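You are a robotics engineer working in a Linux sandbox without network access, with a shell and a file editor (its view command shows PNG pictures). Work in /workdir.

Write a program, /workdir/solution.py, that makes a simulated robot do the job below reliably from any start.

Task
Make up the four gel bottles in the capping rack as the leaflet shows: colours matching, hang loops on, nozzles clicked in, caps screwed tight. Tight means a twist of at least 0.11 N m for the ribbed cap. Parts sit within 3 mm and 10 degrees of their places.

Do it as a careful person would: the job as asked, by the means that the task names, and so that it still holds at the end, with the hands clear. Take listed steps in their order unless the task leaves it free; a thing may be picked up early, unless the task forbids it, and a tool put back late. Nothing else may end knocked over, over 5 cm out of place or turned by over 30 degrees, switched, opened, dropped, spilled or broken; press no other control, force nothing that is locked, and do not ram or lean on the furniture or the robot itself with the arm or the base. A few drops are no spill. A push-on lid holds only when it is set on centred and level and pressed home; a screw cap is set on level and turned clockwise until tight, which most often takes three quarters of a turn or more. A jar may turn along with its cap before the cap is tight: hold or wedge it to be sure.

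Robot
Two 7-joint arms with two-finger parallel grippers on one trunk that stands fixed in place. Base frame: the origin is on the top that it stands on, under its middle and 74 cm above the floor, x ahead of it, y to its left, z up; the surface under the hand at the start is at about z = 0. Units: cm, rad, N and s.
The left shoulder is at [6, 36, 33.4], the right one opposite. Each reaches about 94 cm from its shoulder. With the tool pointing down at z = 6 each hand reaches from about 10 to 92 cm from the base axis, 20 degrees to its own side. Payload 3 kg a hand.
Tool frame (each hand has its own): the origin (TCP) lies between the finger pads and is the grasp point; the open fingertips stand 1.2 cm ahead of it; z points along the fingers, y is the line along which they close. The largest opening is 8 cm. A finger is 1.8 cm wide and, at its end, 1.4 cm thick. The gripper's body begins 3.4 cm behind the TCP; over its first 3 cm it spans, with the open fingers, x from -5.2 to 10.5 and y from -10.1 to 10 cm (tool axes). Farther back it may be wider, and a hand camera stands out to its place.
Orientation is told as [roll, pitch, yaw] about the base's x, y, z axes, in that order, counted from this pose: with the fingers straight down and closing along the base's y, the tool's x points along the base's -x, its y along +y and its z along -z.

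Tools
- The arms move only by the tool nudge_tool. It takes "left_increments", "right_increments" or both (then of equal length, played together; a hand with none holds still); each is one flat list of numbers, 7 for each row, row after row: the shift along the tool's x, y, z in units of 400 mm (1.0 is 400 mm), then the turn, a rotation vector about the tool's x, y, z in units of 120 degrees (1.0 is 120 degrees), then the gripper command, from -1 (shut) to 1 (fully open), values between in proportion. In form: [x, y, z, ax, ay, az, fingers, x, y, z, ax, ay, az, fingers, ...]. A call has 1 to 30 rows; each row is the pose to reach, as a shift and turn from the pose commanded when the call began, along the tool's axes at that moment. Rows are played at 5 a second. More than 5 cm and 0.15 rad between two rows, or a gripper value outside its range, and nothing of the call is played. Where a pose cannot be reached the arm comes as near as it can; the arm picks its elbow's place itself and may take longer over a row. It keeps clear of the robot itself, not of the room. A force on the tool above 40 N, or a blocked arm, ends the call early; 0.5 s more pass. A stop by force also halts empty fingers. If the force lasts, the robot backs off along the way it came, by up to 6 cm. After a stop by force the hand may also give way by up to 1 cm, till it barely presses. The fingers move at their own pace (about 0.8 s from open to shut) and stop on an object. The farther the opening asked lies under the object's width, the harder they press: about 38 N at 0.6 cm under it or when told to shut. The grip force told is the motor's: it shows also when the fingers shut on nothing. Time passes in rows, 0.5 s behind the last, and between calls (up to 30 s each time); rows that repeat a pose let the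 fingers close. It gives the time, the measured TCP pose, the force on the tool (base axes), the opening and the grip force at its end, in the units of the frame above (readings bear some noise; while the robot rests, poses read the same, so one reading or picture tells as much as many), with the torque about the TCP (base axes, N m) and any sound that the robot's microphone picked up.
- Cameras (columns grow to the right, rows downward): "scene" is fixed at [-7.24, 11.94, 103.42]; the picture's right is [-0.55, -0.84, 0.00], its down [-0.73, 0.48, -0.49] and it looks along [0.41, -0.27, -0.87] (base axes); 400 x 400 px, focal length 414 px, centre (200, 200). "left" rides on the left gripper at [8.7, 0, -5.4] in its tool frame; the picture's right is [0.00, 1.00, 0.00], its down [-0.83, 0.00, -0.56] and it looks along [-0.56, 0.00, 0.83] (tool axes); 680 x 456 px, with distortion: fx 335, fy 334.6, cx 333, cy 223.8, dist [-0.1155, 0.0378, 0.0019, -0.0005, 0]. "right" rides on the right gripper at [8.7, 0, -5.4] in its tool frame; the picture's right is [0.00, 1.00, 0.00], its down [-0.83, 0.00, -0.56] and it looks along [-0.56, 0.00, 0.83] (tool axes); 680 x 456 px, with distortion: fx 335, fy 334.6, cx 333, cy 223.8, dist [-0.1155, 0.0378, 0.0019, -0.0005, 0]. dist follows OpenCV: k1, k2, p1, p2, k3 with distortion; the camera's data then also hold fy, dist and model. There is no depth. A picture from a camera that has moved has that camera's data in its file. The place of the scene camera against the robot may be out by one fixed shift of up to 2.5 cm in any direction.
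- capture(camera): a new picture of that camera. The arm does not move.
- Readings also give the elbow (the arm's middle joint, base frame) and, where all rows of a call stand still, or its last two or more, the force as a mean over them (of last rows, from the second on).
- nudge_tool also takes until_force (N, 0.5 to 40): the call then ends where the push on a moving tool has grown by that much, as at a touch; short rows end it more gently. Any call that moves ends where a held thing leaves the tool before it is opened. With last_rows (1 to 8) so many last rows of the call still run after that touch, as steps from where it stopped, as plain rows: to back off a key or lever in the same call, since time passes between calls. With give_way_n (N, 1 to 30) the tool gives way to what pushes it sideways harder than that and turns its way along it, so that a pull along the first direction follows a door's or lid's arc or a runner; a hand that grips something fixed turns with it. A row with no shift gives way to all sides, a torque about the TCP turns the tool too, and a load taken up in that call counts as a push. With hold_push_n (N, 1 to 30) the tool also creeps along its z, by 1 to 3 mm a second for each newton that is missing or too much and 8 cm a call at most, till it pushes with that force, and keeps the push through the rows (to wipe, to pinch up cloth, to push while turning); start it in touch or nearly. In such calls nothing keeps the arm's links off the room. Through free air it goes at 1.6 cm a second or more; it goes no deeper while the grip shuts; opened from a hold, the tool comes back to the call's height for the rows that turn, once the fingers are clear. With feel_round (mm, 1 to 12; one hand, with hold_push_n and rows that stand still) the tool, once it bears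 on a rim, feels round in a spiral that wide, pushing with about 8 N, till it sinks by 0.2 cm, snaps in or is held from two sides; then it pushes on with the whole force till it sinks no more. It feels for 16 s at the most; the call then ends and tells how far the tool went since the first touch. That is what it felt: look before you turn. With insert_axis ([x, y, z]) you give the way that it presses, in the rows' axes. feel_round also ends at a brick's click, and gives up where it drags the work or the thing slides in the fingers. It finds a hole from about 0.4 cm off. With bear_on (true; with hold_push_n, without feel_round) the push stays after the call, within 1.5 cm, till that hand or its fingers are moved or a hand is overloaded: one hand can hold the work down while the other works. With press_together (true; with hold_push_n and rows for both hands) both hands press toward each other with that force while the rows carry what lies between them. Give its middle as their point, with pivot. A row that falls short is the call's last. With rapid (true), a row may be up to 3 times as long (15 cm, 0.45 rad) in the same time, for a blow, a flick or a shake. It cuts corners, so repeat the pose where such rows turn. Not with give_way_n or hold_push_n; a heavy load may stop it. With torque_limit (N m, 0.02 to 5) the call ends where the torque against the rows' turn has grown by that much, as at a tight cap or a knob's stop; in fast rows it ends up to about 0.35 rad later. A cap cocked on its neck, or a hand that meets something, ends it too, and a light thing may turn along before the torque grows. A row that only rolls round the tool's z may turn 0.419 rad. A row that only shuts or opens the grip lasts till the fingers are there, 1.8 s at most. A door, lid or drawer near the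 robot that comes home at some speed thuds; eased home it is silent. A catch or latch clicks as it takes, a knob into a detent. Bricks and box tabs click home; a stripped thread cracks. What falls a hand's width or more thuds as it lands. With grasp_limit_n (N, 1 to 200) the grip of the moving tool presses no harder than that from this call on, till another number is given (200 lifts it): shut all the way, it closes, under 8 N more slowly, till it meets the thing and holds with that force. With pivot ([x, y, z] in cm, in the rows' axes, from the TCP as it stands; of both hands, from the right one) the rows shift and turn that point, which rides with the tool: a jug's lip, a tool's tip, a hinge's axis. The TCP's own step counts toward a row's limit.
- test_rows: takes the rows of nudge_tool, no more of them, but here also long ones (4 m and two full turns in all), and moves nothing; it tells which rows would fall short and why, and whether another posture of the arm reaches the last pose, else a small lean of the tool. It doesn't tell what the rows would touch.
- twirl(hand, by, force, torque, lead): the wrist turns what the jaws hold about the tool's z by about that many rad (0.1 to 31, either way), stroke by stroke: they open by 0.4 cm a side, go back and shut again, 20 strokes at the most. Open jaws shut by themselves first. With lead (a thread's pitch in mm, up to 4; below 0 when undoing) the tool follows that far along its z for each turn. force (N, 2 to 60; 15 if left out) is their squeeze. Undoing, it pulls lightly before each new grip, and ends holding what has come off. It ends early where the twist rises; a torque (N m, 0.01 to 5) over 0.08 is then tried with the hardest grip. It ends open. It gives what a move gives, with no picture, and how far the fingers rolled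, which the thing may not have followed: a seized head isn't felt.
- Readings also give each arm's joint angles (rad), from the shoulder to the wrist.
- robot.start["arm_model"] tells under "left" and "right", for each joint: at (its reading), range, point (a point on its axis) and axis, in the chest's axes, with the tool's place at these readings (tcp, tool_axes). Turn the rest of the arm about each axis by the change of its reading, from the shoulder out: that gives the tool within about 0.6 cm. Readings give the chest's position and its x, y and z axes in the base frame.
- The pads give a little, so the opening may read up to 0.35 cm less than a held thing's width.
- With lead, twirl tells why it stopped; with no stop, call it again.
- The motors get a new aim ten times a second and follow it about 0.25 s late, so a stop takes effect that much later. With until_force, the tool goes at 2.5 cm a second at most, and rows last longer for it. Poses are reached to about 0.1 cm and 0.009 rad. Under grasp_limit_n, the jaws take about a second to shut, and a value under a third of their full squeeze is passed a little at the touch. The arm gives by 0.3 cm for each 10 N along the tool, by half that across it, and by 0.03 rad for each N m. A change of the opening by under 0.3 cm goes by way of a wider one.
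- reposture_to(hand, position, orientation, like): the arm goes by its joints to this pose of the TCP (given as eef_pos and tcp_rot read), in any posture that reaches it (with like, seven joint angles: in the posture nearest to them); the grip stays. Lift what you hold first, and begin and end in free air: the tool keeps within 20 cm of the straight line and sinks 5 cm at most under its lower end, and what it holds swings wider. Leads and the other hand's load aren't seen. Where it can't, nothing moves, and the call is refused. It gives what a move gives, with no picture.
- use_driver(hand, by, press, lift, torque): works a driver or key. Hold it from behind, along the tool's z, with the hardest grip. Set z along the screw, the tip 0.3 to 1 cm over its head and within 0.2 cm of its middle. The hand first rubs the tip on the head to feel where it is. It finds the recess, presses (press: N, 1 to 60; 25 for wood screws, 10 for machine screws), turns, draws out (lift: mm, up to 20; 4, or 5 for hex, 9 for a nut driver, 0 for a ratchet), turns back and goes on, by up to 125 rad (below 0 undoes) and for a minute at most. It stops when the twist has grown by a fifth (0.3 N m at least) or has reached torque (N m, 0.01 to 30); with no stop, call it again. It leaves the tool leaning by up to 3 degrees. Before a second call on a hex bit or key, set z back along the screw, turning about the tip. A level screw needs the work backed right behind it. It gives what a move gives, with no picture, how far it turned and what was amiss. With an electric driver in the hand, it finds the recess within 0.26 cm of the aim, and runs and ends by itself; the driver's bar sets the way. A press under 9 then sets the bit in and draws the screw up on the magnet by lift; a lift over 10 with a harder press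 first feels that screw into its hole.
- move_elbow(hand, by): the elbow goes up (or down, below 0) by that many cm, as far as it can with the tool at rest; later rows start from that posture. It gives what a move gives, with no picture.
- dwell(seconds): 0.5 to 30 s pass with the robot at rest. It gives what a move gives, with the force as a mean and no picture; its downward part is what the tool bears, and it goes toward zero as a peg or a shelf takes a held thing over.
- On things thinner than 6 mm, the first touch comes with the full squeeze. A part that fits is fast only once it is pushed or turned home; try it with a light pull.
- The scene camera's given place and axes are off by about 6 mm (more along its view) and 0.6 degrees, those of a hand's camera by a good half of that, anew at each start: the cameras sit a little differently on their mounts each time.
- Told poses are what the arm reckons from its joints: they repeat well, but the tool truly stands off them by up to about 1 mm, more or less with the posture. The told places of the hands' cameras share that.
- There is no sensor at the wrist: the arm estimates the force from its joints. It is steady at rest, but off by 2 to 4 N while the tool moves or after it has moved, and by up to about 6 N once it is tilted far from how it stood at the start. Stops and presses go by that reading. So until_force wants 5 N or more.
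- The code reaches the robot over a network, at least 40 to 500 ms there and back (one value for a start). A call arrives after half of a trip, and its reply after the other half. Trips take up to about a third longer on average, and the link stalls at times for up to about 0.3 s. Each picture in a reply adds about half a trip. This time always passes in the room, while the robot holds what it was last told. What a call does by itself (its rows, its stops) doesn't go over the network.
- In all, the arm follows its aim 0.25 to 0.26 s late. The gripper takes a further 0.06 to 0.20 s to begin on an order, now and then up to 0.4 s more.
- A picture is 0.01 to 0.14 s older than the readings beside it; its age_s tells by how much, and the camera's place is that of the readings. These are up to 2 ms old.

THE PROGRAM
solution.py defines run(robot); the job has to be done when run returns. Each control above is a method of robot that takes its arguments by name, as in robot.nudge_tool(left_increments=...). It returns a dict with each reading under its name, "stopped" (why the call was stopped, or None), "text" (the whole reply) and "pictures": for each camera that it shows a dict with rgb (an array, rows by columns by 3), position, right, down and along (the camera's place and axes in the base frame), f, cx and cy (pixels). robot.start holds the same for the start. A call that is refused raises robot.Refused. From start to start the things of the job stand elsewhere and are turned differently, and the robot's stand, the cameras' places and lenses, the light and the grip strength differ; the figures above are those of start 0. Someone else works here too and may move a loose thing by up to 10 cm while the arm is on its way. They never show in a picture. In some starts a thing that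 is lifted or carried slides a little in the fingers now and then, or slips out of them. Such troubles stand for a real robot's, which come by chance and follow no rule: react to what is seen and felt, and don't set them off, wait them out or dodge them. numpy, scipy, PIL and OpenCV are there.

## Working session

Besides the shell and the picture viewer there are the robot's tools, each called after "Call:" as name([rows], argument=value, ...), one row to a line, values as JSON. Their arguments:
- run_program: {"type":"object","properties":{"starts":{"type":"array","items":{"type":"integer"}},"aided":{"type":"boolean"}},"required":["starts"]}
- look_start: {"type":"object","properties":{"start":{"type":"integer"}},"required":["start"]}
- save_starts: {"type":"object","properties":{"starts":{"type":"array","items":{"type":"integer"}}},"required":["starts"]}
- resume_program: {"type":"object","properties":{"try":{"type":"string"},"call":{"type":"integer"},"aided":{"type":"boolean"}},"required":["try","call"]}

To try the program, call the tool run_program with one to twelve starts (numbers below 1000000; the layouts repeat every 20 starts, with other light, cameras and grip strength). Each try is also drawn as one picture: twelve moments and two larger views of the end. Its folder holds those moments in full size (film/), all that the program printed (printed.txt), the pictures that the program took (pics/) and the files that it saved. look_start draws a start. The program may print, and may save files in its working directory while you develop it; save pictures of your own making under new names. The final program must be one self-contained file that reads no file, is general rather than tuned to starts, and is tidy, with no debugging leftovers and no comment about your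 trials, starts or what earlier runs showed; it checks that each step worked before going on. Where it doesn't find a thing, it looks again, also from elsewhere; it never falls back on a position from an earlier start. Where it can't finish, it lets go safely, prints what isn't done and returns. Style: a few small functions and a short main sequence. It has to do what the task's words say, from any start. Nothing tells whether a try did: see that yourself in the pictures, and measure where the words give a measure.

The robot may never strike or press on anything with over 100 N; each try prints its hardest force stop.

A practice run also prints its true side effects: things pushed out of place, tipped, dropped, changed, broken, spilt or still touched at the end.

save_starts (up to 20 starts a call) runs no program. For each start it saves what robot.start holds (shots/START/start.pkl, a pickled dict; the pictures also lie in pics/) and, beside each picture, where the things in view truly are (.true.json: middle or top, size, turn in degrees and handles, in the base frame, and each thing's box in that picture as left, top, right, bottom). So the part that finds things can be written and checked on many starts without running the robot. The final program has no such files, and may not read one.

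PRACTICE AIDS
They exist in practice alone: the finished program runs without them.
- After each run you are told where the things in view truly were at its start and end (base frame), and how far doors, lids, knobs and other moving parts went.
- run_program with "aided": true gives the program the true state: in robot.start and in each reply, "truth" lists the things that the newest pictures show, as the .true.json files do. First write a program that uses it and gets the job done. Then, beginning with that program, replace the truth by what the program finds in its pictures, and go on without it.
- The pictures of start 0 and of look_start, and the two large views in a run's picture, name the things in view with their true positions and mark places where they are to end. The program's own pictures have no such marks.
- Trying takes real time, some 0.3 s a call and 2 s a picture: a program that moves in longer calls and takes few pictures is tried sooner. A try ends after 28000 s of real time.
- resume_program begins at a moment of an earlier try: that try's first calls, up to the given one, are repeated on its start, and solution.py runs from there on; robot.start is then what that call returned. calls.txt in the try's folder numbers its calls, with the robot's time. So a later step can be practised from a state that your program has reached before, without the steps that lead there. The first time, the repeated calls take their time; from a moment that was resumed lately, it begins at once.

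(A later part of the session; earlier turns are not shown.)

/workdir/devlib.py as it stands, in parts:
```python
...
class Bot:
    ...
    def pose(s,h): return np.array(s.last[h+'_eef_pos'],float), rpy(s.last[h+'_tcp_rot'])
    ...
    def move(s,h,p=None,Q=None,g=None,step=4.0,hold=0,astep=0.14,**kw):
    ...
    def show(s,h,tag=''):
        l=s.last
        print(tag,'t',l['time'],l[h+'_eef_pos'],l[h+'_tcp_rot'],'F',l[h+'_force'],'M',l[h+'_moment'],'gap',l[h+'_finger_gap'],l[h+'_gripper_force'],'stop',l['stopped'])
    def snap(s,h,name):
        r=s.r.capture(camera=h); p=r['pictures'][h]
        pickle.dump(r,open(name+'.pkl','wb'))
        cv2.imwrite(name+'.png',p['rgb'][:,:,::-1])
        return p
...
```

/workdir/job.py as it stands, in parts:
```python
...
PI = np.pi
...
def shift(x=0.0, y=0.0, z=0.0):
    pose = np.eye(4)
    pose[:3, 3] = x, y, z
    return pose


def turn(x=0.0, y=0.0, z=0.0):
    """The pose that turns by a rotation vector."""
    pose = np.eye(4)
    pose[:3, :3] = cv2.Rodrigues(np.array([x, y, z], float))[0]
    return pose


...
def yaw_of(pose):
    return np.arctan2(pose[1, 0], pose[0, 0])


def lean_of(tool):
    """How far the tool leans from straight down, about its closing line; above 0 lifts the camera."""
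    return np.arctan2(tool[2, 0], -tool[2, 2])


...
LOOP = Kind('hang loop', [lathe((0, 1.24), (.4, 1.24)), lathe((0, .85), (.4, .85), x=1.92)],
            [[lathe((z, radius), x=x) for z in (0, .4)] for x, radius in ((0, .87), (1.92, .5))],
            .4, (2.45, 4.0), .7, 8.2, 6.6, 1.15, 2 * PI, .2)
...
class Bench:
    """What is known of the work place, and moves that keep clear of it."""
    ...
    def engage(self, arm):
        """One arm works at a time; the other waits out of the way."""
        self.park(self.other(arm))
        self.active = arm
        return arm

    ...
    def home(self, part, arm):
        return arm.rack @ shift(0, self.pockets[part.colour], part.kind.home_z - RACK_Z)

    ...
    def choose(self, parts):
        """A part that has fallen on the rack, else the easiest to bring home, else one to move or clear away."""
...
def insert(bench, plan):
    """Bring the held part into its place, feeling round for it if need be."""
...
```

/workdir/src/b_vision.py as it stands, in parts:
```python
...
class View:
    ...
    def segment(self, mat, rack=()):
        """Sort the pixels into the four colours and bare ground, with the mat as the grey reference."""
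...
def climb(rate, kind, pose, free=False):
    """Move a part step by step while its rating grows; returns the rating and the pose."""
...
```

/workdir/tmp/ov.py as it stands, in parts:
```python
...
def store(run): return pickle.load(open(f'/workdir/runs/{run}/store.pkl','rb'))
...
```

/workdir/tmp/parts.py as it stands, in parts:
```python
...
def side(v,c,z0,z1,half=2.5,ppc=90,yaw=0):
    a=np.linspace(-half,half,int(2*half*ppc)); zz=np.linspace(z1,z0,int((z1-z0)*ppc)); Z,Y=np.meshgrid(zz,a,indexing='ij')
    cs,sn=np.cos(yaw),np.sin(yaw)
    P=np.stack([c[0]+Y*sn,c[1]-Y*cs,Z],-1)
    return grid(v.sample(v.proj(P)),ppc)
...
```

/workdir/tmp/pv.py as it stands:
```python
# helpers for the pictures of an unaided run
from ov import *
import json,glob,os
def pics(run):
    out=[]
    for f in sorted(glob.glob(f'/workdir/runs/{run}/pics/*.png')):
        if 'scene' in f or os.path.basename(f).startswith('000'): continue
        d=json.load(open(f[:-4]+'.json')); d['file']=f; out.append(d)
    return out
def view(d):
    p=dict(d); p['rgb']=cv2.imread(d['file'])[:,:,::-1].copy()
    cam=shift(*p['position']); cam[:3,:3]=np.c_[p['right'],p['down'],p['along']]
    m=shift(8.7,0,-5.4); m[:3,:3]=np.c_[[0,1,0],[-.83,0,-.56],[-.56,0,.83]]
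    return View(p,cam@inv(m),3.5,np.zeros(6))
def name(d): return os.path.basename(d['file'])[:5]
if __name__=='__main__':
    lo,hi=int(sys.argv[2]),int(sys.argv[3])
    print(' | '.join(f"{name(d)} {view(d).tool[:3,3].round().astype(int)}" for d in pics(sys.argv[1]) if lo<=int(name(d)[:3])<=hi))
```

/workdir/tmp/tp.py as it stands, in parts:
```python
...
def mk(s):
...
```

View /workdir/tmp/a.png

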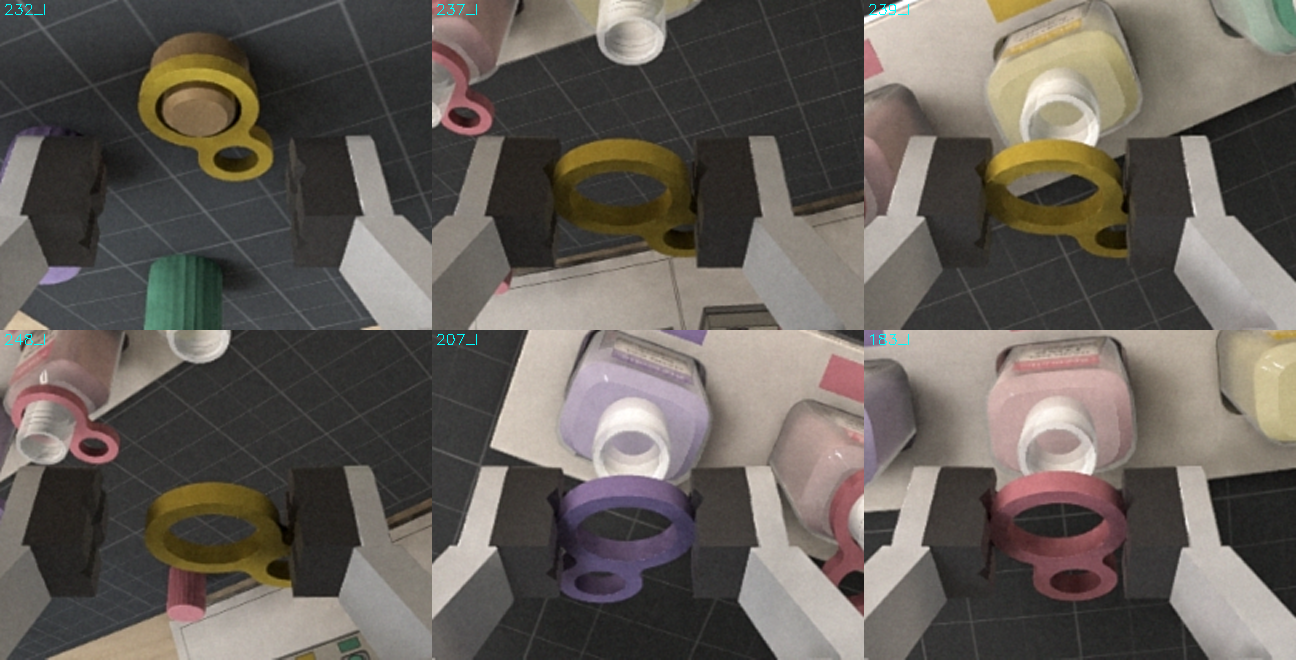

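```bash
cd /workdir; sed -n 198,226p runs/038_start109/calls.txt | tr '\n' ';'; cat tmp/exp.py | head -20; cat > solution.py <<'EOF'
import sys; sys.path.insert(0,'/workdir')
from devlib import *
def run(robot):
    b=Bot(robot); b.show('left'); b.g['left']=robot.start['left_finger_gap']/4-1
    b.snap('left','a')
    b.move('left',g=-1,hold=1,grasp_limit_n=32); b.show('left'); b.snap('left','b')
    b.move('left',g=1,hold=3); b.show('left'); b.snap('left','c')
EOF
```

```text
198 355.3 s nudge_tool;199 355.5 s capture;200 357.3 s nudge_tool;201 359.0 s nudge_tool;202 360.8 s nudge_tool;203 363.9 s reposture_to;204 364.2 s capture;205 366.0 s nudge_tool;206 366.3 s capture;207 368.6 s nudge_tool;208 370.1 s nudge_tool;209 371.8 s nudge_tool;210 373.0 s nudge_tool;211 374.7 s nudge_tool;212 376.0 s nudge_tool;213 377.3 s nudge_tool;214 377.6 s capture;215 379.2 s reposture_to;216 379.4 s capture;217 381.8 s reposture_to;218 382.2 s capture;219 383.9 s reposture_to;220 384.1 s capture;221 386.2 s reposture_to;222 386.5 s capture;223 390.1 s reposture_to;224 393.2 s reposture_to;225 393.4 s capture;226 396.1 s reposture_to;import sys; sys.path.insert(0,'/workdir'); sys.path.insert(0,'/workdir/tmp')
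from fit import *
SH['bottle']=[S([oblong(1.72,1.22,0),oblong(1.84,1.34,.2),oblong(1.84,1.34,4.7),oblong(1.6,1.1,5.1)]),S([ring(.8,5.1),ring(.8,6.8)])]
class E(Bot):
    def __init__(s,robot):
        super().__init__(robot); st=pickle.load(open('/workdir/shots/0/start.pkl','rb')); s.K={h:Kin(st,h) for h in ('left','right')}
        s.m={h:np.load(f'/workdir/tmp/mount_{h}.npy')[:7] for h in s.K}
        for h in s.K: s.g[h]=-1 if s.last[h+'_gripper_force']>3 else s.last[h+'_finger_gap']/4-1
    def go(b,h,p,yaw,pitch=0):
        p=np.array(p,float); sg=1 if h=='left' else -1; Q=ori(yaw,pitch)
        az=np.arctan2(p[1]-36*sg,p[0]-6)
        q=b.K[h].ik(p,Q,np.array([-sg*az,0,0,2.4,0,.8,sg*(yaw-az)]),0)
        return b.repo(h,p,Q,q)
    def see(b,h,name): return View(b.snap(h,name),b.m[h])
    def err(b,h,p,Q):
        pp,QQ=b.pose(h); return np.array(p)-pp,Rot.from_matrix(Q@QQ.T).as_rotvec()
    def fine(b,h,p,Q=None,n=3,**kw):
        Q=b.cmd[h][1] if Q is None else Q
        b.move(h,p,Q,**kw)
        for i in range(n+1):
```

Call:
resume_program(try="038_start109", call=214, aided=true)

```text
start 109: the program ran to its end; ended at 383 s after 5 calls; force stops 0; side effects: fill yellow loop is still touched; picture: runs/040_start109/film.png
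truly, at the start (base frame, cm): open mint bottle middle [20.6, 21.4, 4.0], turned 104.0 degrees; hang loop middle [30.7, -34.1, 1.6], turned 0.0 degrees; open lemon bottle middle [27.1, 17.2, 4.0], turned -83.0 degrees; hang loop middle [37.2, -34.1, 1.6], turned 0.0 degrees; open rose bottle middle [21.6, -0.3, 4.0], turned -10.0 degrees; hang loop middle [36.2, -27.1, 1.6], turned 0.0 degrees; open lavender bottle middle [44.8, 23.9, 4.0], turned -142.0 degrees; hang loop middle [29.7, -27.1, 1.6], turned 0.0 degrees; dropper nozzle middle [31.7, 18.4, 1.6], turned 18.0 degrees; ribbed cap middle [45.0, -38.9, 2.1], turned 73.0 degrees; dropper nozzle middle [50.5, 14.0, 1.6], turned -164.0 degrees; ribbed cap middle [24.2, -35.9, 2.1], turned 137.0 degrees; dropper nozzle middle [19.3, 14.0, 1.6], turned 135.0 degrees; ribbed cap middle [49.3, -21.2, 2.1], turned 41.0 degrees; dropper nozzle middle [47.2, 7.7, 1.6], turned 141.0 degrees; ribbed cap middle [37.7, -39.0, 2.1], turned 116.0 degrees
truly, at the end (base frame, cm): open mint bottle middle [30.4, 3.3, 4.8], turned 89.0 degrees; hang loop middle [31.1, 3.4, 6.8], turned 4.0 degrees; open lemon bottle middle [30.4, -3.3, 4.8], turned -90.0 degrees; hang loop middle [32.9, -1.3, 13.5], turned 15.0 degrees; open rose bottle middle [30.4, -9.9, 4.8], turned 89.0 degrees; hang loop middle [31.2, -10.0, 6.8], turned 4.0 degrees; open lavender bottle middle [30.5, -16.5, 4.8], turned 89.0 degrees; hang loop middle [31.2, -16.4, 6.8], turned 4.0 degrees; ribbed cap middle [45.0, -38.9, 2.1], turned 73.0 degrees; dropper nozzle middle [50.5, 14.0, 1.6], turned -164.0 degrees; ribbed cap middle [24.2, -35.9, 2.1], turned 137.0 degrees; dropper nozzle middle [19.3, 14.0, 1.6], turned 135.0 degrees; ribbed cap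 middle [49.3, -21.2, 2.1], turned 41.0 degrees; dropper nozzle middle [47.2, 7.7, 1.6], turned 141.0 degrees; ribbed cap middle [37.7, -39.0, 2.1], turned 116.0 degrees; capping rack middle [30.4, -6.6, 1.9], turned -90.0 degrees
 t 377.6 [30.22, -3.24, 13.96] [0.002, 0.014, -0.705] F [-0.1, 3.2, -1.4] M [-0.32, -0.19, -0.02] gap 3.52 0.0 stop None
 t 379.8 [30.22, -3.24, 13.94] [0.002, 0.014, -0.705] F [-0.1, 3.0, -1.5] M [-0.28, -0.11, 0.0] gap 2.59 28.7 stop None
 t 382.3 [30.22, -3.25, 13.94] [0.002, 0.014, -0.707] F [-0.3, 2.9, -1.2] M [-0.29, -0.16, -0.02] gap 7.97 0.0 stop None
```

```bash
cd /workdir/runs/040_start109; ls; python3 -c "
import cv2,numpy as np
ims=[cv2.resize(cv2.imread(n+'.png')[280:456,190:560],None,fx=1.2,fy=1.2,interpolation=cv2.INTER_CUBIC) for n in 'abc']
cv2.imwrite('/workdir/tmp/a.png',np.hstack(ims))"
```

```text
a.pkl
a.png
b.pkl
b.png
c.pkl
c.png
calls.txt
film
film.png
pics
printed.txt
solution.py
```

View /workdir/tmp/a.png

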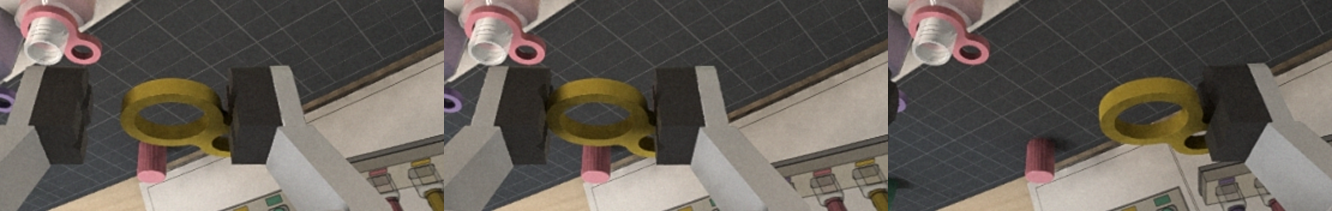

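```bash
cd /workdir; cat > solution.py <<'EOF'
import sys; sys.path.insert(0,'/workdir')
from devlib import *
def tl(r): 
    p=np.array(r['left_eef_pos']); t=min((t for t in r['truth'] if 'loop' in t['name']),key=lambda t:np.linalg.norm(p-t['centre'])); return t['centre'],t['yaw'],t['tilt']
def run(robot):
    b=Bot(robot); b.show('left'); b.g['left']=robot.start['left_finger_gap']/4-1
    b.snap('left','a'); print(tl(robot.capture(camera='left')))
    b.move('left',g=-1,hold=1,grasp_limit_n=32); b.show('left'); b.snap('left','b'); print(tl(robot.capture(camera='left')))
    b.move('left',b.pose('left')[0]+(0,0,10),step=2.5); b.show('left'); b.snap('left','c'); print(tl(robot.capture(camera='left')))
    b.move('left',g=0,hold=3); b.show('left'); print(tl(robot.capture(camera='left')))
EOF
```

```text
(no output)
```

Call:
resume_program(try="038_start109", call=200, aided=true)

```text
start 109: the program crashed; ended at 358 s after 2 calls; force stops 0; side effects: none; picture: runs/041_start109/film.png
truly, at the start (base frame, cm): open mint bottle middle [20.6, 21.4, 4.0], turned 104.0 degrees; hang loop middle [30.7, -34.1, 1.6], turned 0.0 degrees; open lemon bottle middle [27.1, 17.2, 4.0], turned -83.0 degrees; hang loop middle [37.2, -34.1, 1.6], turned 0.0 degrees; open rose bottle middle [21.6, -0.3, 4.0], turned -10.0 degrees; hang loop middle [36.2, -27.1, 1.6], turned 0.0 degrees; open lavender bottle middle [44.8, 23.9, 4.0], turned -142.0 degrees; hang loop middle [29.7, -27.1, 1.6], turned 0.0 degrees; dropper nozzle middle [31.7, 18.4, 1.6], turned 18.0 degrees; ribbed cap middle [45.0, -38.9, 2.1], turned 73.0 degrees; dropper nozzle middle [50.5, 14.0, 1.6], turned -164.0 degrees; ribbed cap middle [24.2, -35.9, 2.1], turned 137.0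 degrees; dropper nozzle middle [19.3, 14.0, 1.6], turned 135.0 degrees; ribbed cap middle [49.3, -21.2, 2.1], turned 41.0 degrees; dropper nozzle middle [47.2, 7.7, 1.6], turned 141.0 degrees; ribbed cap middle [37.7, -39.0, 2.1], turned 116.0 degrees
truly, at the end (base frame, cm): open mint bottle middle [30.4, 3.3, 4.8], turned 89.0 degrees; hang loop middle [31.1, 3.4, 6.8], turned 4.0 degrees; open lemon bottle middle [30.4, -3.3, 4.8], turned -90.0 degrees; hang loop middle [37.2, -34.1, 1.6], turned 0.0 degrees; open rose bottle middle [30.4, -9.9, 4.8], turned 89.0 degrees; hang loop middle [31.2, -10.0, 6.8], turned 4.0 degrees; open lavender bottle middle [30.5, -16.5, 4.8], turned 89.0 degrees; dropper nozzle middle [31.7, 18.4, 1.6], turned 18.0 degrees; ribbed cap middle [45.0, -38.9, 2.1], turned 73.0 degrees; dropper nozzle middle [50.5, 14.0, 1.6], turned -164.0 degrees; ribbed cap middle [24.2, -35.9, 2.1], turned 137.0 degrees; dropper nozzle middle [19.3, 14.0, 1.6], turned 135.0 degrees; ribbed cap middle [49.3, -21.2, 2.1], turned 41.0 degrees; dropper nozzle middle [47.2, 7.7, 1.6], turned 141.0 degrees; ribbed cap middle [37.7, -39.0, 2.1], turned 116.0 degrees; black work mat middle [35.9, -6.6, 1.0], turned -90.0 degrees
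 t 357.3 [36.32, -34.16, 2.05] [-0.005, 0.0, -0.443] F [-0.2, 1.8, 0.7] M [-0.17, -0.09, 0.0] gap 3.58 0.0 stop None
Traceback (most recent call last):
  File "solution.py", line 7, in run
    b.snap('left','a'); print(tl(robot.capture(camera='left')))
                              ~~^^^^^^^^^^^^^^^^^^^^^^^^^^^^^^
  File "solution.py", line 4, in tl
    p=np.array(r['left_eef_pos']); t=min((t for t in r['truth'] if 'loop' in t['name']),key=lambda t:np.linalg.norm(p-t['centre'])); return t['centre'],t['yaw'],t['tilt']
               ~^^^^^^^^^^^^^^^^
KeyError: 'left_eef_pos'
```

```bash
cd /workdir; sed -i "s/p=np.array(r\['left_eef_pos'\])/p=np.array(r['pictures']['left']['position'])+(8,-4,-5)/" solution.py
```

```text
(no output)
```

Call:
resume_program(try="038_start109", call=200, aided=true)

```text
start 109: the program ran to its end; ended at 365 s after 10 calls; force stops 0; side effects: none; picture: runs/042_start109/film.png
truly, at the start (base frame, cm): open mint bottle middle [20.6, 21.4, 4.0], turned 104.0 degrees; hang loop middle [30.7, -34.1, 1.6], turned 0.0 degrees; open lemon bottle middle [27.1, 17.2, 4.0], turned -83.0 degrees; hang loop middle [37.2, -34.1, 1.6], turned 0.0 degrees; open rose bottle middle [21.6, -0.3, 4.0], turned -10.0 degrees; hang loop middle [36.2, -27.1, 1.6], turned 0.0 degrees; open lavender bottle middle [44.8, 23.9, 4.0], turned -142.0 degrees; hang loop middle [29.7, -27.1, 1.6], turned 0.0 degrees; dropper nozzle middle [31.7, 18.4, 1.6], turned 18.0 degrees; ribbed cap middle [45.0, -38.9, 2.1], turned 73.0 degrees; dropper nozzle middle [50.5, 14.0, 1.6], turned -164.0 degrees; ribbed cap middle [24.2, -35.9, 2.1], turned 137.0 degrees; dropper nozzle middle [19.3, 14.0, 1.6], turned 135.0 degrees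; ribbed cap middle [49.3, -21.2, 2.1], turned 41.0 degrees; dropper nozzle middle [47.2, 7.7, 1.6], turned 141.0 degrees; ribbed cap middle [37.7, -39.0, 2.1], turned 116.0 degrees
truly, at the end (base frame, cm): open mint bottle middle [30.4, 3.3, 4.8], turned 89.0 degrees; open lemon bottle middle [30.4, -3.3, 4.8], turned -90.0 degrees; hang loop middle [38.1, -36.5, 1.6], turned 36.0 degrees; open rose bottle middle [30.4, -9.9, 4.8], turned 89.0 degrees; hang loop middle [31.2, -10.0, 6.8], turned 4.0 degrees; open lavender bottle middle [30.5, -16.5, 4.8], turned 89.0 degrees; hang loop middle [31.2, -16.4, 6.8], turned 4.0 degrees; dropper nozzle middle [31.7, 18.4, 1.6], turned 18.0 degrees; ribbed cap middle [45.0, -38.9, 2.1], turned 73.0 degrees; dropper nozzle middle [50.5, 14.0, 1.6], turned -164.0 degrees; ribbed cap middle [24.2, -35.9, 2.1], turned 137.0 degrees; dropper nozzle middle [19.3, 14.0, 1.6], turned 135.0 degrees; ribbed cap middle [49.3, -21.2, 2.1], turned 41.0 degrees; dropper nozzle middle [47.2, 7.7, 1.6], turned 141.0 degrees; ribbed cap middle [37.7, -39.0, 2.1], turned 117.0 degrees; black work mat middle [35.9, -6.6, 1.0], turned -90.0 degrees
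 t 357.3 [36.32, -34.16, 2.05] [-0.005, 0.0, -0.443] F [-0.2, 1.8, 0.7] M [-0.17, -0.09, 0.0] gap 3.58 0.0 stop None
([37.2, -34.1, 1.6], 0.0, 0)
 t 359.7 [36.32, -34.16, 2.08] [-0.003, 0.002, -0.443] F [-0.5, 2.5, 0.5] M [-0.24, -0.1, -0.05] gap 2.37 28.6 stop None
([37.2, -34.2, 1.9], 0.0, 6)
 t 361.9 [36.34, -34.16, 12.07] [-0.002, 0.002, -0.444] F [-1.1, 3.0, -1.6] M [-0.3, -0.14, -0.07] gap 2.37 28.5 stop None
([37.2, -34.2, 11.9], 0.0, 6)
 t 364.4 [36.34, -34.19, 12.09] [-0.003, 0.002, -0.444] F [-0.5, 3.9, -2.1] M [-0.43, -0.02, -0.02] gap 3.97 0.1 stop None
([38.1, -36.5, 1.6], 36.0, 128)
```

```bash
cd /workdir/tmp; cat > s4.py <<'EOF'
from ov import *
import glob,collections
C=collections.defaultdict(list); D=[]
for run in sorted(glob.glob('/workdir/runs/03[2679]*')+glob.glob('/workdir/runs/027*')):
    run=run.split('/')[-1]; seen=set(); lay=int(run.split('start')[1])%20
    if run[:3]!='036':
      for name,n,d in store(run):
        if name=='try_home' and d['kind']=='hang loop' and d['ok']:
            f=lambda g:(yaw_of(g)+PI/2)%PI-PI/2
            C[lay].append(f"{d['side'][0]}{f(d['grasp']):+.2f}/{lean_of(d['grasp']):.1f}"); D.append((abs(f(d['grasp'])),f(d['held'])-f(d['grasp'])))
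for k in sorted(C): print(k,*C[k][:4])
D=np.array(D)
for a in (0,.15,.3,.45):
    m=abs(D[:,0]-a)<.07; print(a,m.sum(),np.sort(abs(D[m,1]))[-8:])
EOF
python3 s4.py; cat tp.py
```

```text
0 l+0.00/-0.0 l-0.15/0.0 l-0.00/-0.0 l+0.30/0.0
1 l-0.15/0.0 l+0.00/-0.0 l-0.00/0.2 l+0.30/-0.0
2 l-0.00/-0.0 l-0.15/-0.0 l+0.30/-0.0 l+0.00/0.3
3 r+0.00/0.2 l+0.00/0.2 l+0.00/0.2 l+0.45/-0.0
4 l+0.00/-0.0 l-0.00/0.0 l+0.30/0.0 l+0.30/-0.0
5 l+0.00/0.0 l-0.15/0.0 l+0.00/-0.0 l+0.30/0.0
6 r+0.00/-0.2 l+0.00/0.2 l+0.00/0.1 l+0.45/0.0
7 l-0.00/-0.0 l-0.00/0.2 l+0.00/0.2 l+0.45/0.0
8 l-0.00/0.0 l-0.00/0.0 l+0.00/0.0 l+0.30/0.0
9 l+0.01/0.0 l-0.15/0.0 l+0.30/0.0 l-0.45/-0.0
10 l-0.15/-0.0 l+0.00/-0.0 l+0.30/-0.0 l+0.00/0.1
11 l-0.15/0.0 l-0.00/0.0 l+0.45/-0.0 l+0.00/0.3
12 l-0.00/0.0 l-0.15/-0.0 l+0.45/-0.0 l+0.00/0.3
13 l-0.00/0.0 l+0.00/0.0 l+0.45/0.0 l-0.15/-0.0
14 l+0.00/-0.0 l+0.00/0.1 l-0.00/0.2 l+0.45/0.0
15 l-0.00/0.1 l+0.00/0.2 l+0.30/-0.0 l-0.00/0.3
16 l+0.00/-0.0 l+0.00/-0.0 l-0.00/0.0 l+0.45/-0.0
17 l-0.00/-0.0 l-0.00/0.1 l+0.00/0.1 l+0.45/0.0
18 l-0.00/0.0 l-0.00/0.2 l-0.00/0.3 l+0.45/0.0
19 l+0.00/0.2 l+0.00/0.1 l+0.30/-0.0 l-0.01/0.5
0 63 [0.01 0.02 0.02 0.02 0.02 0.02 0.03 0.03]
0.15 12 [0.02 0.03 0.03 0.03 0.03 0.07 0.08 0.22]
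0.3 13 [0.02 0.02 0.03 0.03 0.03 0.03 0.07 0.18]
0.45 16 [0.02 0.02 0.02 0.03 0.03 0.03 0.04 0.08]
# offline planning test with true layouts
from tv import *
import job
KN={'hang loop':LOOP,'dropper nozzle':NOZZLE,'ribbed cap':CAP}
def kind(t): return BOTTLE if t['name'].startswith('open') else KN.get(t['name'])
class Fake:
    class Refused(Exception): pass
    def __init__(s,n): s.start=pickle.load(open(f'/workdir/shots/{n}/start.pkl','rb'))
def swing(self,tool,joints): self.tool=self.aim=tool; self.joints=joints; N[0]+=1; return True
Arm.swing=swing; N=[0]
def mk(s):
    b=Bench(Fake(s)); T=truth(data(s)); rk=rackpos(T)
    b.engage(b.arms[0])
    for y in (-24,4): b.travel(b.arms[0],from_above(37,y))
    b.mat=shift(rk[0]+5.5,rk[1],.6); b.pockets=dict(zip(HUES,POCKETS_Y[::-1]))
    for a in b.arms:
        b.engage(a); rack=shift(*rk,3.2); a.look=lambda:None; job.fit_mount=lambda v,r:(r,0); calibrate(b,a,rack)
    for y in (8, 28): b.travel(a, from_above(*b.mat[:2, 3] + (3, y)))
    for k in STEPS:
        ts=[t for t in T if kind(t) is k]
        if k is BOTTLE: ts.sort(key=lambda t:['mint','lemon','rose','lavender'].index(t['name'].split()[1]))
        if k is LOOP: ts=[dict(centre=[rk[0]+x+.75,rk[1]+y],yaw=0) for x,y in ((-.5,-27.5),(6,-27.5),(5,-20.5),(-1.5,-20.5))]
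        for p,t in zip([p for p in b.parts if p.kind is k],ts): p.pose=shift(t['centre'][0]-.75*(k is LOOP),t['centre'][1],1.4 if k is LOOP else .6)@turn(z=np.radians(t['yaw']))
    return b
def sim(b):
      out=''
      for p in b.parts:
        if p.kind is not BOTTLE and abs(p.pose-b.active.rack)[0,3]<12 and b.gets_hemmed_in(p):
            pl=b.plan(p,False); out+=f'hemmed {p} {p.pose[:2,3]} {pl is not None} '
            if pl: p.pose=pl.goal
      for k in STEPS:
        for i in range(9):
            left=[p for p in b.parts if p.kind is k and not p.done]
            if not left: break
            pl=b.choose(left); p=pl.part; a=b.engage(pl.arm); a.gap=pl.width+1.1; t=p.pose@pl.grasp
            v=vantage(b,pl); b.travel(a,v)
            if p.kind is LOOP and p.pose[2,3]>1: b.pegs.append(p.pose)
            p.pose=None; a.load=carry(inv(pl.grasp),p.kind.points); a.gap=pl.width
            t=at_height(t,HOVER_Z+pl.grasp[2,3]); a.swing(t,a.solve(t))
            b.travel(a,at_height(pl.goal,HOVER_Z)@pl.grasp); p.pose=pl.goal; p.done=pl.homing; a.load=None
            out+=a.side[0].upper()+('' if pl.homing else f'<{p}>')+("'" if norm((v-t)[:2,3])<.01 else '')+(f'({pl.cost:.1f},{np.degrees(lean_of(pl.grasp)):.0f}d)' if pl.cost>4 else '')
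        out+=' '
      for a in b.arms: b.park(a)
      return out
if __name__=='__main__':
  for s in map(int,sys.argv[1:] or range(20)):
    t0=time.time(); N[0]=0; out=''
    try:
      b=mk(s); out=f'[{N[0]}] '; out+=sim(b)
    except Trouble as e: out+=f' TROUBLE {e}'
    print(s,round(time.time()-t0,1),N[0],out)
```

```bash
cd /workdir/tmp; sed -i 's/v=vantage(b,pl)/v=vantage(b,a,t,carry(p.pose,p.kind.middle))/' tp.py; cat > p6.py <<'EOF'
from tp import *
old=Bench.upright_grasps; LIM=float(sys.argv[1])
def ug(self,part,homing):
    for c,g,w in old(self,part,homing):
        if part.kind is LOOP and w<3 and abs((yaw_of(g)+PI/2)%PI-PI/2)>LIM: continue
        yield c,g,w
Bench.upright_grasps=ug
for s in map(int,sys.argv[2:]):
    b=mk(s)
    for p in b.parts[:4]: p.pose=b.home(p,b.arms[0])@turn(z=PI/2); p.done=True
    out=''
    for i in range(9):
        left=[p for p in b.parts if p.kind is LOOP and not p.done]
        if not left: break
        try: pl=b.choose(left)
        except Trouble: out+='FAIL'; break
        p=pl.part; b.engage(pl.arm)
        if p.pose[2,3]>1: b.pegs.append(p.pose)
        p.pose=pl.goal; p.done=pl.homing
        out+=f" {pl.arm.side[0]}{'' if pl.homing else '*'}{(yaw_of(pl.grasp)+PI/2)%PI-PI/2:+.2f}/{lean_of(pl.grasp):.2f}/r{pl.room:.1f}"
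    print(s,out)
EOF
nproc; (python3 p6.py .35 0 1 2 3 4 5 6 7 8 9 > o1.txt &  python3 p6.py .35 10 11 12 13 14 15 16 17 18 19 > o2.txt; wait); cat o1.txt o2.txt
```

```text
2
0  l+0.00/0.00/r1.2 l+0.00/0.00/r1.3 l+0.00/0.00/r2.1 l+0.30/0.15/r1.1
1  l+0.00/0.00/r1.2 l+0.00/0.00/r2.1 l+0.00/0.15/r2.0 l+0.30/-0.15/r1.1
2  l+0.00/0.00/r1.2 l+0.00/0.00/r2.1 l+0.00/0.30/r2.1 l+0.30/-0.15/r1.1
3  l+0.00/0.00/r1.2 l+0.00/0.15/r1.7 l+0.00/0.15/r2.2 l+0.30/0.15/r1.1
4  l+0.00/0.00/r1.2 l+0.00/0.00/r2.1 l+0.30/-0.15/r1.1 l+0.30/0.00/r0.9
5  l+0.00/0.00/r1.2 l+0.00/0.00/r1.8 l+0.00/0.00/r2.1 l+0.30/-0.15/r1.1
6  l+0.00/0.00/r1.2 l+0.00/0.15/r2.0 l+0.00/0.15/r1.2 l+0.30/-0.15/r1.1
7  l+0.00/0.00/r1.2 l+0.00/0.15/r1.7 l+0.00/0.15/r2.2 l+0.30/-0.15/r1.1
8  l+0.00/0.00/r1.2 l+0.00/0.00/r1.8 l+0.00/0.00/r2.1 l+0.30/-0.15/r1.1
9  l+0.00/0.00/r1.2 l+0.00/0.00/r1.8 l+0.30/-0.15/r1.1 l-0.30/0.00/r0.4
10  l+0.00/0.00/r1.2 l+0.00/0.00/r2.1 l+0.00/0.15/r2.0 l+0.30/-0.15/r1.1
11  l+0.00/0.00/r1.2 l+0.00/0.00/r1.1 l+0.00/0.30/r2.1 l+0.30/-0.15/r1.1
12  l+0.00/0.00/r1.2 l+0.00/0.00/r2.1 l+0.00/0.30/r2.1 l+0.30/-0.15/r1.1
13  l+0.00/0.00/r1.8 l+0.00/0.00/r1.8 l+0.30/-0.15/r1.1 l*-1.57/0.00/r1.2 l-0.15/0.00/r2.0
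14  l+0.00/0.00/r1.2 l+0.00/0.15/r1.7 l+0.00/0.15/r1.4 l+0.30/-0.15/r1.1
15  l+0.00/0.15/r2.0 l+0.00/0.15/r1.7 l+0.00/0.30/r2.1 l+0.30/-0.15/r1.1
16  l+0.00/0.00/r1.2 l+0.00/0.00/r1.8 l+0.00/0.00/r2.1 l+0.30/-0.15/r1.1
17  l+0.00/0.00/r1.2 l+0.00/0.15/r2.0 l+0.00/0.15/r2.2 l+0.30/-0.15/r1.1
18  l+0.00/0.00/r1.2 l+0.00/0.15/r2.2 l+0.00/0.30/r2.1 l*+1.57/0.00/r0.6 l+0.00/0.00/r2.0
19  l+0.00/0.15/r1.9 l+0.00/0.15/r1.7 l+0.30/-0.15/r1.1 l+0.00/0.45/r1.7
```

```bash
cd /workdir; cat > solution.py <<'EOF'
import sys; sys.path.insert(0,'/workdir')
from devlib import *
def tl(r): 
    return [(t['name'][:6],t['centre'],t['yaw'],t['tilt']) for t in r['truth'] if 'centre' in t and np.linalg.norm(np.array(t['centre'][:2])-(31,-3.3))<3.2]
def run(robot):
    b=Bot(robot); b.show('left'); b.g['left']=-1
    print(tl(robot.capture(camera='left')))
    for gap in (3.55,4.5,5.5,6.2):
        b.move('left',g=gap/4-1,hold=1); b.show('left'); print(tl(robot.capture(camera='left')))
    b.move('left',b.pose('left')[0]+(0,0,7),step=2.5); b.show('left'); print(tl(robot.capture(camera='left')))
EOF
```

```text
(no output)
```

Call:
resume_program(try="038_start109", call=211, aided=true)

```text
start 109: the program ran to its end; ended at 383 s after 11 calls; force stops 0; side effects: none; picture: runs/043_start109/film.png
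truly, at the start (base frame, cm): open mint bottle middle [20.6, 21.4, 4.0], turned 104.0 degrees; hang loop middle [30.7, -34.1, 1.6], turned 0.0 degrees; open lemon bottle middle [27.1, 17.2, 4.0], turned -83.0 degrees; hang loop middle [37.2, -34.1, 1.6], turned 0.0 degrees; open rose bottle middle [21.6, -0.3, 4.0], turned -10.0 degrees; hang loop middle [36.2, -27.1, 1.6], turned 0.0 degrees; open lavender bottle middle [44.8, 23.9, 4.0], turned -142.0 degrees; hang loop middle [29.7, -27.1, 1.6], turned 0.0 degrees; dropper nozzle middle [31.7, 18.4, 1.6], turned 18.0 degrees; ribbed cap middle [45.0, -38.9, 2.1], turned 73.0 degrees; dropper nozzle middle [50.5, 14.0, 1.6], turned -164.0 degrees; ribbed cap middle [24.2, -35.9, 2.1], turned 137.0 degrees; dropper nozzle middle [19.3, 14.0, 1.6], turned 135.0 degrees; ribbed cap middle [49.3, -21.2, 2.1], turned 41.0 degrees; dropper nozzle middle [47.2, 7.7, 1.6], turned 141.0 degrees; ribbed cap middle [37.7, -39.0, 2.1], turned 116.0 degrees
truly, at the end (base frame, cm): open mint bottle middle [30.4, 3.3, 4.8], turned 89.0 degrees; hang loop middle [31.1, 3.4, 6.8], turned 4.0 degrees; open lemon bottle middle [30.4, -3.3, 4.8], turned -88.0 degrees; hang loop middle [31.1, -3.5, 6.8], turned -14.0 degrees; open rose bottle middle [30.4, -9.9, 4.8], turned 89.0 degrees; hang loop middle [31.2, -10.0, 6.8], turned 4.0 degrees; open lavender bottle middle [30.5, -16.5, 4.8], turned 89.0 degrees; hang loop middle [31.2, -16.4, 6.8], turned 4.0 degrees; ribbed cap middle [45.0, -38.9, 2.1], turned 73.0 degrees; dropper nozzle middle [50.5, 14.0, 1.6], turned -164.0 degrees; ribbed cap middle [24.2, -35.9, 2.1], turned 137.0 degrees; dropper nozzle middle [19.3, 14.0, 1.6], turned 135.0 degrees; ribbed cap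 middle [49.3, -21.2, 2.1], turned 41.0 degrees; dropper nozzle middle [47.2, 7.7, 1.6], turned 141.0 degrees; ribbed cap middle [37.7, -39.0, 2.1], turned 116.0 degrees; capping rack middle [30.4, -6.6, 1.9], turned -90.0 degrees
 t 374.6 [30.33, -3.34, 7.78] [-0.002, 0.016, -0.707] F [-1.3, 2.9, 1.0] M [-0.29, -0.22, -0.05] gap 2.37 29.0 stop stopped in row 5 (left hand): the force on the tool changed by as much as was asked; the commanded pose now lies on the row's line, as far along as the tool got
[('open l', [30.4, -3.3, 4.8], -88.0, 0), ('hang l', [31.1, -3.5, 7.3], -14.0, 2)]
 t 376.3 [30.25, -3.23, 7.79] [-0.002, 0.017, -0.707] F [-1.4, 1.6, 0.1] M [-0.2, -0.23, 0.02] gap 3.55 0.0 stop None
[('open l', [30.4, -3.3, 4.8], -88.0, 0), ('hang l', [31.1, -3.5, 6.8], -14.0, 0)]
 t 378.0 [30.24, -3.23, 7.79] [-0.002, 0.017, -0.707] F [-1.5, 1.3, 0.0] M [-0.16, -0.3, 0.0] gap 4.45 0.1 stop None
[('open l', [30.4, -3.3, 4.8], -88.0, 0), ('hang l', [31.1, -3.5, 6.8], -14.0, 0)]
 t 379.7 [30.25, -3.23, 7.8] [-0.002, 0.017, -0.707] F [-1.2, 1.3, -0.2] M [-0.11, -0.2, 0.0] gap 5.47 0.1 stop None
[('open l', [30.4, -3.3, 4.8], -88.0, 0), ('hang l', [31.1, -3.5, 6.8], -14.0, 0)]
 t 381.3 [30.25, -3.23, 7.8] [-0.002, 0.017, -0.707] F [-1.7, 1.3, -0.4] M [-0.15, -0.27, 0.0] gap 6.14 0.1 stop None
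[('open l', [30.4, -3.3, 4.8], -88.0, 0), ('hang l', [31.1, -3.5, 6.8], -14.0, 0)]
 t 383.0 [30.17, -3.12, 14.82] [-0.002, 0.016, -0.707] F [-2.6, 1.3, -1.9] M [-0.02, -0.25, 0.09] gap 6.14 0.1 stop None
[('open l', [30.4, -3.3, 4.8], -88.0, 0), ('hang l', [31.1, -3.5, 6.8], -14.0, 0)]
```

Call:
resume_program(try="038_start109", call=212, aided=true)

```text
start 109: the program ran to its end; ended at 385 s after 11 calls; force stops 0; side effects: none; picture: runs/044_start109/film.png
truly, at the start (base frame, cm): open mint bottle middle [20.6, 21.4, 4.0], turned 104.0 degrees; hang loop middle [30.7, -34.1, 1.6], turned 0.0 degrees; open lemon bottle middle [27.1, 17.2, 4.0], turned -83.0 degrees; hang loop middle [37.2, -34.1, 1.6], turned 0.0 degrees; open rose bottle middle [21.6, -0.3, 4.0], turned -10.0 degrees; hang loop middle [36.2, -27.1, 1.6], turned 0.0 degrees; open lavender bottle middle [44.8, 23.9, 4.0], turned -142.0 degrees; hang loop middle [29.7, -27.1, 1.6], turned 0.0 degrees; dropper nozzle middle [31.7, 18.4, 1.6], turned 18.0 degrees; ribbed cap middle [45.0, -38.9, 2.1], turned 73.0 degrees; dropper nozzle middle [50.5, 14.0, 1.6], turned -164.0 degrees; ribbed cap middle [24.2, -35.9, 2.1], turned 137.0 degrees; dropper nozzle middle [19.3, 14.0, 1.6], turned 135.0 degrees; ribbed cap middle [49.3, -21.2, 2.1], turned 41.0 degrees; dropper nozzle middle [47.2, 7.7, 1.6], turned 141.0 degrees; ribbed cap middle [37.7, -39.0, 2.1], turned 116.0 degrees
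truly, at the end (base frame, cm): open mint bottle middle [30.4, 3.3, 4.8], turned 89.0 degrees; hang loop middle [31.1, 3.4, 6.8], turned 4.0 degrees; open lemon bottle middle [30.4, -3.3, 4.8], turned -88.0 degrees; hang loop middle [31.1, -3.5, 6.8], turned -13.0 degrees; open rose bottle middle [30.4, -9.9, 4.8], turned 89.0 degrees; hang loop middle [31.2, -10.0, 6.8], turned 4.0 degrees; open lavender bottle middle [30.5, -16.5, 4.8], turned 89.0 degrees; hang loop middle [31.2, -16.4, 6.8], turned 4.0 degrees; ribbed cap middle [45.0, -38.9, 2.1], turned 73.0 degrees; dropper nozzle middle [50.5, 14.0, 1.6], turned -164.0 degrees; ribbed cap middle [24.2, -35.9, 2.1], turned 137.0 degrees; dropper nozzle middle [19.3, 14.0, 1.6], turned 135.0 degrees; ribbed cap middle [49.3, -21.2, 2.1], turned 41.0 degrees; dropper nozzle middle [47.2, 7.7, 1.6], turned 141.0 degrees; ribbed cap middle [37.7, -39.0, 2.1], turned 116.0 degrees; capping rack middle [30.4, -6.6, 1.9], turned -90.0 degrees
 t 376.0 [30.25, -3.22, 7.77] [-0.002, 0.017, -0.707] F [-1.3, 1.8, -0.2] M [-0.11, -0.17, -0.03] gap 3.55 0.1 stop None
[('open l', [30.4, -3.3, 4.8], -88.0, 0), ('hang l', [31.1, -3.5, 6.8], -13.0, 0)]
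 t 377.4 [30.24, -3.22, 7.78] [-0.002, 0.016, -0.707] F [-1.4, 1.5, -0.3] M [-0.05, -0.22, -0.07] gap 3.55 0.0 stop None
[('open l', [30.4, -3.3, 4.8], -88.0, 0), ('hang l', [31.1, -3.5, 6.8], -13.0, 0)]
 t 379.1 [30.24, -3.22, 7.77] [-0.002, 0.017, -0.707] F [-1.3, 1.2, -0.6] M [-0.05, -0.18, -0.03] gap 4.45 0.1 stop None
[('open l', [30.4, -3.3, 4.8], -88.0, 0), ('hang l', [31.1, -3.5, 6.8], -13.0, 0)]
 t 380.8 [30.24, -3.22, 7.77] [-0.002, 0.017, -0.707] F [-1.5, 1.4, -0.7] M [-0.04, -0.19, -0.02] gap 5.47 0.0 stop None
[('open l', [30.4, -3.3, 4.8], -88.0, 0), ('hang l', [31.1, -3.5, 6.8], -13.0, 0)]
 t 382.5 [30.24, -3.22, 7.77] [-0.002, 0.016, -0.707] F [-1.8, 1.6, -0.7] M [-0.09, -0.23, -0.03] gap 6.14 0.0 stop None
[('open l', [30.4, -3.3, 4.8], -88.0, 0), ('hang l', [31.1, -3.5, 6.8], -13.0, 0)]
 t 384.2 [30.29, -3.21, 14.78] [-0.001, 0.016, -0.705] F [-0.6, 1.6, -0.2] M [-0.2, -0.23, 0.07] gap 6.14 0.1 stop None
[('open l', [30.4, -3.3, 4.8], -88.0, 0), ('hang l', [31.1, -3.5, 6.8], -13.0, 0)]
```

```bash
cd /workdir; cat > solution.py <<'EOF'
import sys; sys.path.insert(0,'/workdir')
from devlib import *
def tl(r): 
    return [(t['centre'],t['yaw'],t['tilt']) for t in r['truth'] if 'centre' in t and 'loop' in t['name'] and np.linalg.norm(np.array(t['centre'][:2])-(31,-3.3))<3.2]
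def run(robot):
    b=Bot(robot); b.g['left']=3.55/4-1; b.snap('left','a')
    for z in (.3,.3,.4,.5,.7,4):
        b.move('left',b.cmd['left'][0]+(0,0,z),step=2.5); print(b.last['left_eef_pos'],b.last['left_force'],tl(robot.capture(camera='left')))
EOF
```

```text
(no output)
```

Call:
resume_program(try="038_start109", call=212, aided=true)

```text
start 109: the program ran to its end; ended at 384 s after 13 calls; force stops 0; side effects: none; picture: runs/045_start109/film.png
truly, at the start (base frame, cm): open mint bottle middle [20.6, 21.4, 4.0], turned 104.0 degrees; hang loop middle [30.7, -34.1, 1.6], turned 0.0 degrees; open lemon bottle middle [27.1, 17.2, 4.0], turned -83.0 degrees; hang loop middle [37.2, -34.1, 1.6], turned 0.0 degrees; open rose bottle middle [21.6, -0.3, 4.0], turned -10.0 degrees; hang loop middle [36.2, -27.1, 1.6], turned 0.0 degrees; open lavender bottle middle [44.8, 23.9, 4.0], turned -142.0 degrees; hang loop middle [29.7, -27.1, 1.6], turned 0.0 degrees; dropper nozzle middle [31.7, 18.4, 1.6], turned 18.0 degrees; ribbed cap middle [45.0, -38.9, 2.1], turned 73.0 degrees; dropper nozzle middle [50.5, 14.0, 1.6], turned -164.0 degrees; ribbed cap middle [24.2, -35.9, 2.1], turned 137.0 degrees; dropper nozzle middle [19.3, 14.0, 1.6], turned 135.0 degrees; ribbed cap middle [49.3, -21.2, 2.1], turned 41.0 degrees; dropper nozzle middle [47.2, 7.7, 1.6], turned 141.0 degrees; ribbed cap middle [37.7, -39.0, 2.1], turned 116.0 degrees
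truly, at the end (base frame, cm): open mint bottle middle [30.4, 3.3, 4.8], turned 89.0 degrees; hang loop middle [31.1, 3.4, 6.8], turned 4.0 degrees; open lemon bottle middle [30.4, -3.3, 4.8], turned -88.0 degrees; hang loop middle [31.1, -3.5, 6.8], turned -13.0 degrees; open rose bottle middle [30.4, -9.9, 4.8], turned 89.0 degrees; hang loop middle [31.2, -10.0, 6.8], turned 4.0 degrees; open lavender bottle middle [30.5, -16.5, 4.8], turned 89.0 degrees; hang loop middle [31.2, -16.4, 6.8], turned 4.0 degrees; ribbed cap middle [45.0, -38.9, 2.1], turned 73.0 degrees; dropper nozzle middle [50.5, 14.0, 1.6], turned -164.0 degrees; ribbed cap middle [24.2, -35.9, 2.1], turned 137.0 degrees; dropper nozzle middle [19.3, 14.0, 1.6], turned 135.0 degrees; ribbed cap middle [49.3, -21.2, 2.1], turned 41.0 degrees; dropper nozzle middle [47.2, 7.7, 1.6], turned 141.0 degrees; ribbed cap middle [37.7, -39.0, 2.1], turned 116.0 degrees; capping rack middle [30.4, -6.6, 1.9], turned -90.0 degrees
[30.25, -3.22, 8.11] [-1.6, 1.5, -0.7] [([31.1, -3.5, 6.8], -13.0, 0)]
[30.25, -3.23, 8.38] [-0.6, 2.5, -1.9] [([31.1, -3.5, 6.8], -13.0, 0)]
[30.24, -3.23, 8.81] [-1.4, 3.2, -1.0] [([31.1, -3.5, 6.8], -13.0, 0)]
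[30.24, -3.21, 9.31] [-0.6, 3.1, -2.3] [([31.1, -3.5, 6.8], -13.0, 0)]
[30.24, -3.21, 10.03] [0.1, 4.0, -0.9] [([31.1, -3.5, 6.8], -13.0, 0)]
[30.23, -3.28, 14.02] [0.3, 2.1, -1.0] [([31.1, -3.5, 6.8], -13.0, 0)]
```

```bash
cd /workdir; cat > solution.py <<'EOF'
import sys; sys.path.insert(0,'/workdir')
from devlib import *
def tl(r): 
    return [(t['centre'],t['yaw'],t['tilt']) for t in r['truth'] if 'centre' in t and 'loop' in t['name'] and np.linalg.norm(np.array(t['centre'][:2])-(31,-3.3))<3.2]
def run(robot):
    b=Bot(robot); b.g['left']=3.55/4-1
    b.move('left',b.cmd['left'][0]+(0,0,6.23),step=2.5,astep=.12); print(b.last['left_eef_pos'],b.last['left_force'],b.last['left_finger_gap'],tl(robot.capture(camera='left')))
EOF
cd tmp; cat > s5.py <<'EOF'
from pv import *
P={name(d):d for d in pics('038_start109')}
for n in ('237_l','239_l','248_l'):
    v=view(P[n]).segment(shift(35.9,-6.6,.6)); v.shown[:]=1; v.evidences={}
    grasp=turn(z=-.45)@shift(z=.7)@TOOL_DOWN; p=v.tool@inv(grasp)
    a,q=climb(partial(agreement,v,LOOP,'yellow'),LOOP,p,True); print(n,round(a,2),(inv(v.tool)@q)[:3,3],yaw_of(inv(p)@q),q[2,2])
EOF
python3 s5.py
```

```text
237_l 0.75 [-0.64 -0.43  0.69] 0.17476928227816343 0.9974136683140745
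239_l 0.72 [-0.02 -0.42  0.3 ] -0.07627639205993744 0.8271685320458207
248_l 0.72 [-0.   -0.05  0.11] 0.051465261296745196 0.9902747575619406
```

Call:
resume_program(try="038_start109", call=212, aided=true)

```text
start 109: the program ran to its end; ended at 378 s after 2 calls; force stops 0; side effects: none; picture: runs/046_start109/film.png
truly, at the start (base frame, cm): open mint bottle middle [20.6, 21.4, 4.0], turned 104.0 degrees; hang loop middle [30.7, -34.1, 1.6], turned 0.0 degrees; open lemon bottle middle [27.1, 17.2, 4.0], turned -83.0 degrees; hang loop middle [37.2, -34.1, 1.6], turned 0.0 degrees; open rose bottle middle [21.6, -0.3, 4.0], turned -10.0 degrees; hang loop middle [36.2, -27.1, 1.6], turned 0.0 degrees; open lavender bottle middle [44.8, 23.9, 4.0], turned -142.0 degrees; hang loop middle [29.7, -27.1, 1.6], turned 0.0 degrees; dropper nozzle middle [31.7, 18.4, 1.6], turned 18.0 degrees; ribbed cap middle [45.0, -38.9, 2.1], turned 73.0 degrees; dropper nozzle middle [50.5, 14.0, 1.6], turned -164.0 degrees; ribbed cap middle [24.2, -35.9, 2.1], turned 137.0 degrees; dropper nozzle middle [19.3, 14.0, 1.6], turned 135.0 degrees; ribbed cap middle [49.3, -21.2, 2.1], turned 41.0 degrees; dropper nozzle middle [47.2, 7.7, 1.6], turned 141.0 degrees; ribbed cap middle [37.7, -39.0, 2.1], turned 116.0 degrees
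truly, at the end (base frame, cm): open mint bottle middle [30.4, 3.3, 4.8], turned 89.0 degrees; hang loop middle [31.1, 3.4, 6.8], turned 4.0 degrees; open lemon bottle middle [30.4, -3.3, 4.8], turned -88.0 degrees; hang loop middle [31.1, -3.5, 6.8], turned -13.0 degrees; open rose bottle middle [30.4, -9.9, 4.8], turned 89.0 degrees; hang loop middle [31.2, -10.0, 6.8], turned 4.0 degrees; open lavender bottle middle [30.5, -16.5, 4.8], turned 89.0 degrees; hang loop middle [31.2, -16.4, 6.8], turned 4.0 degrees; ribbed cap middle [45.0, -38.9, 2.1], turned 73.0 degrees; dropper nozzle middle [50.5, 14.0, 1.6], turned -164.0 degrees; ribbed cap middle [24.2, -35.9, 2.1], turned 137.0 degrees; dropper nozzle middle [19.3, 14.0, 1.6], turned 135.0 degrees; ribbed cap middle [49.3, -21.2, 2.1], turned 41.0 degrees; dropper nozzle middle [47.2, 7.7, 1.6], turned 141.0 degrees; ribbed cap middle [37.7, -39.0, 2.1], turned 116.0 degrees; capping rack middle [30.4, -6.6, 1.9], turned -90.0 degrees
[30.26, -3.22, 13.99] [-0.5, 2.4, -0.7] 3.55 [([31.1, -3.5, 6.8], -13.0, 0)]
```

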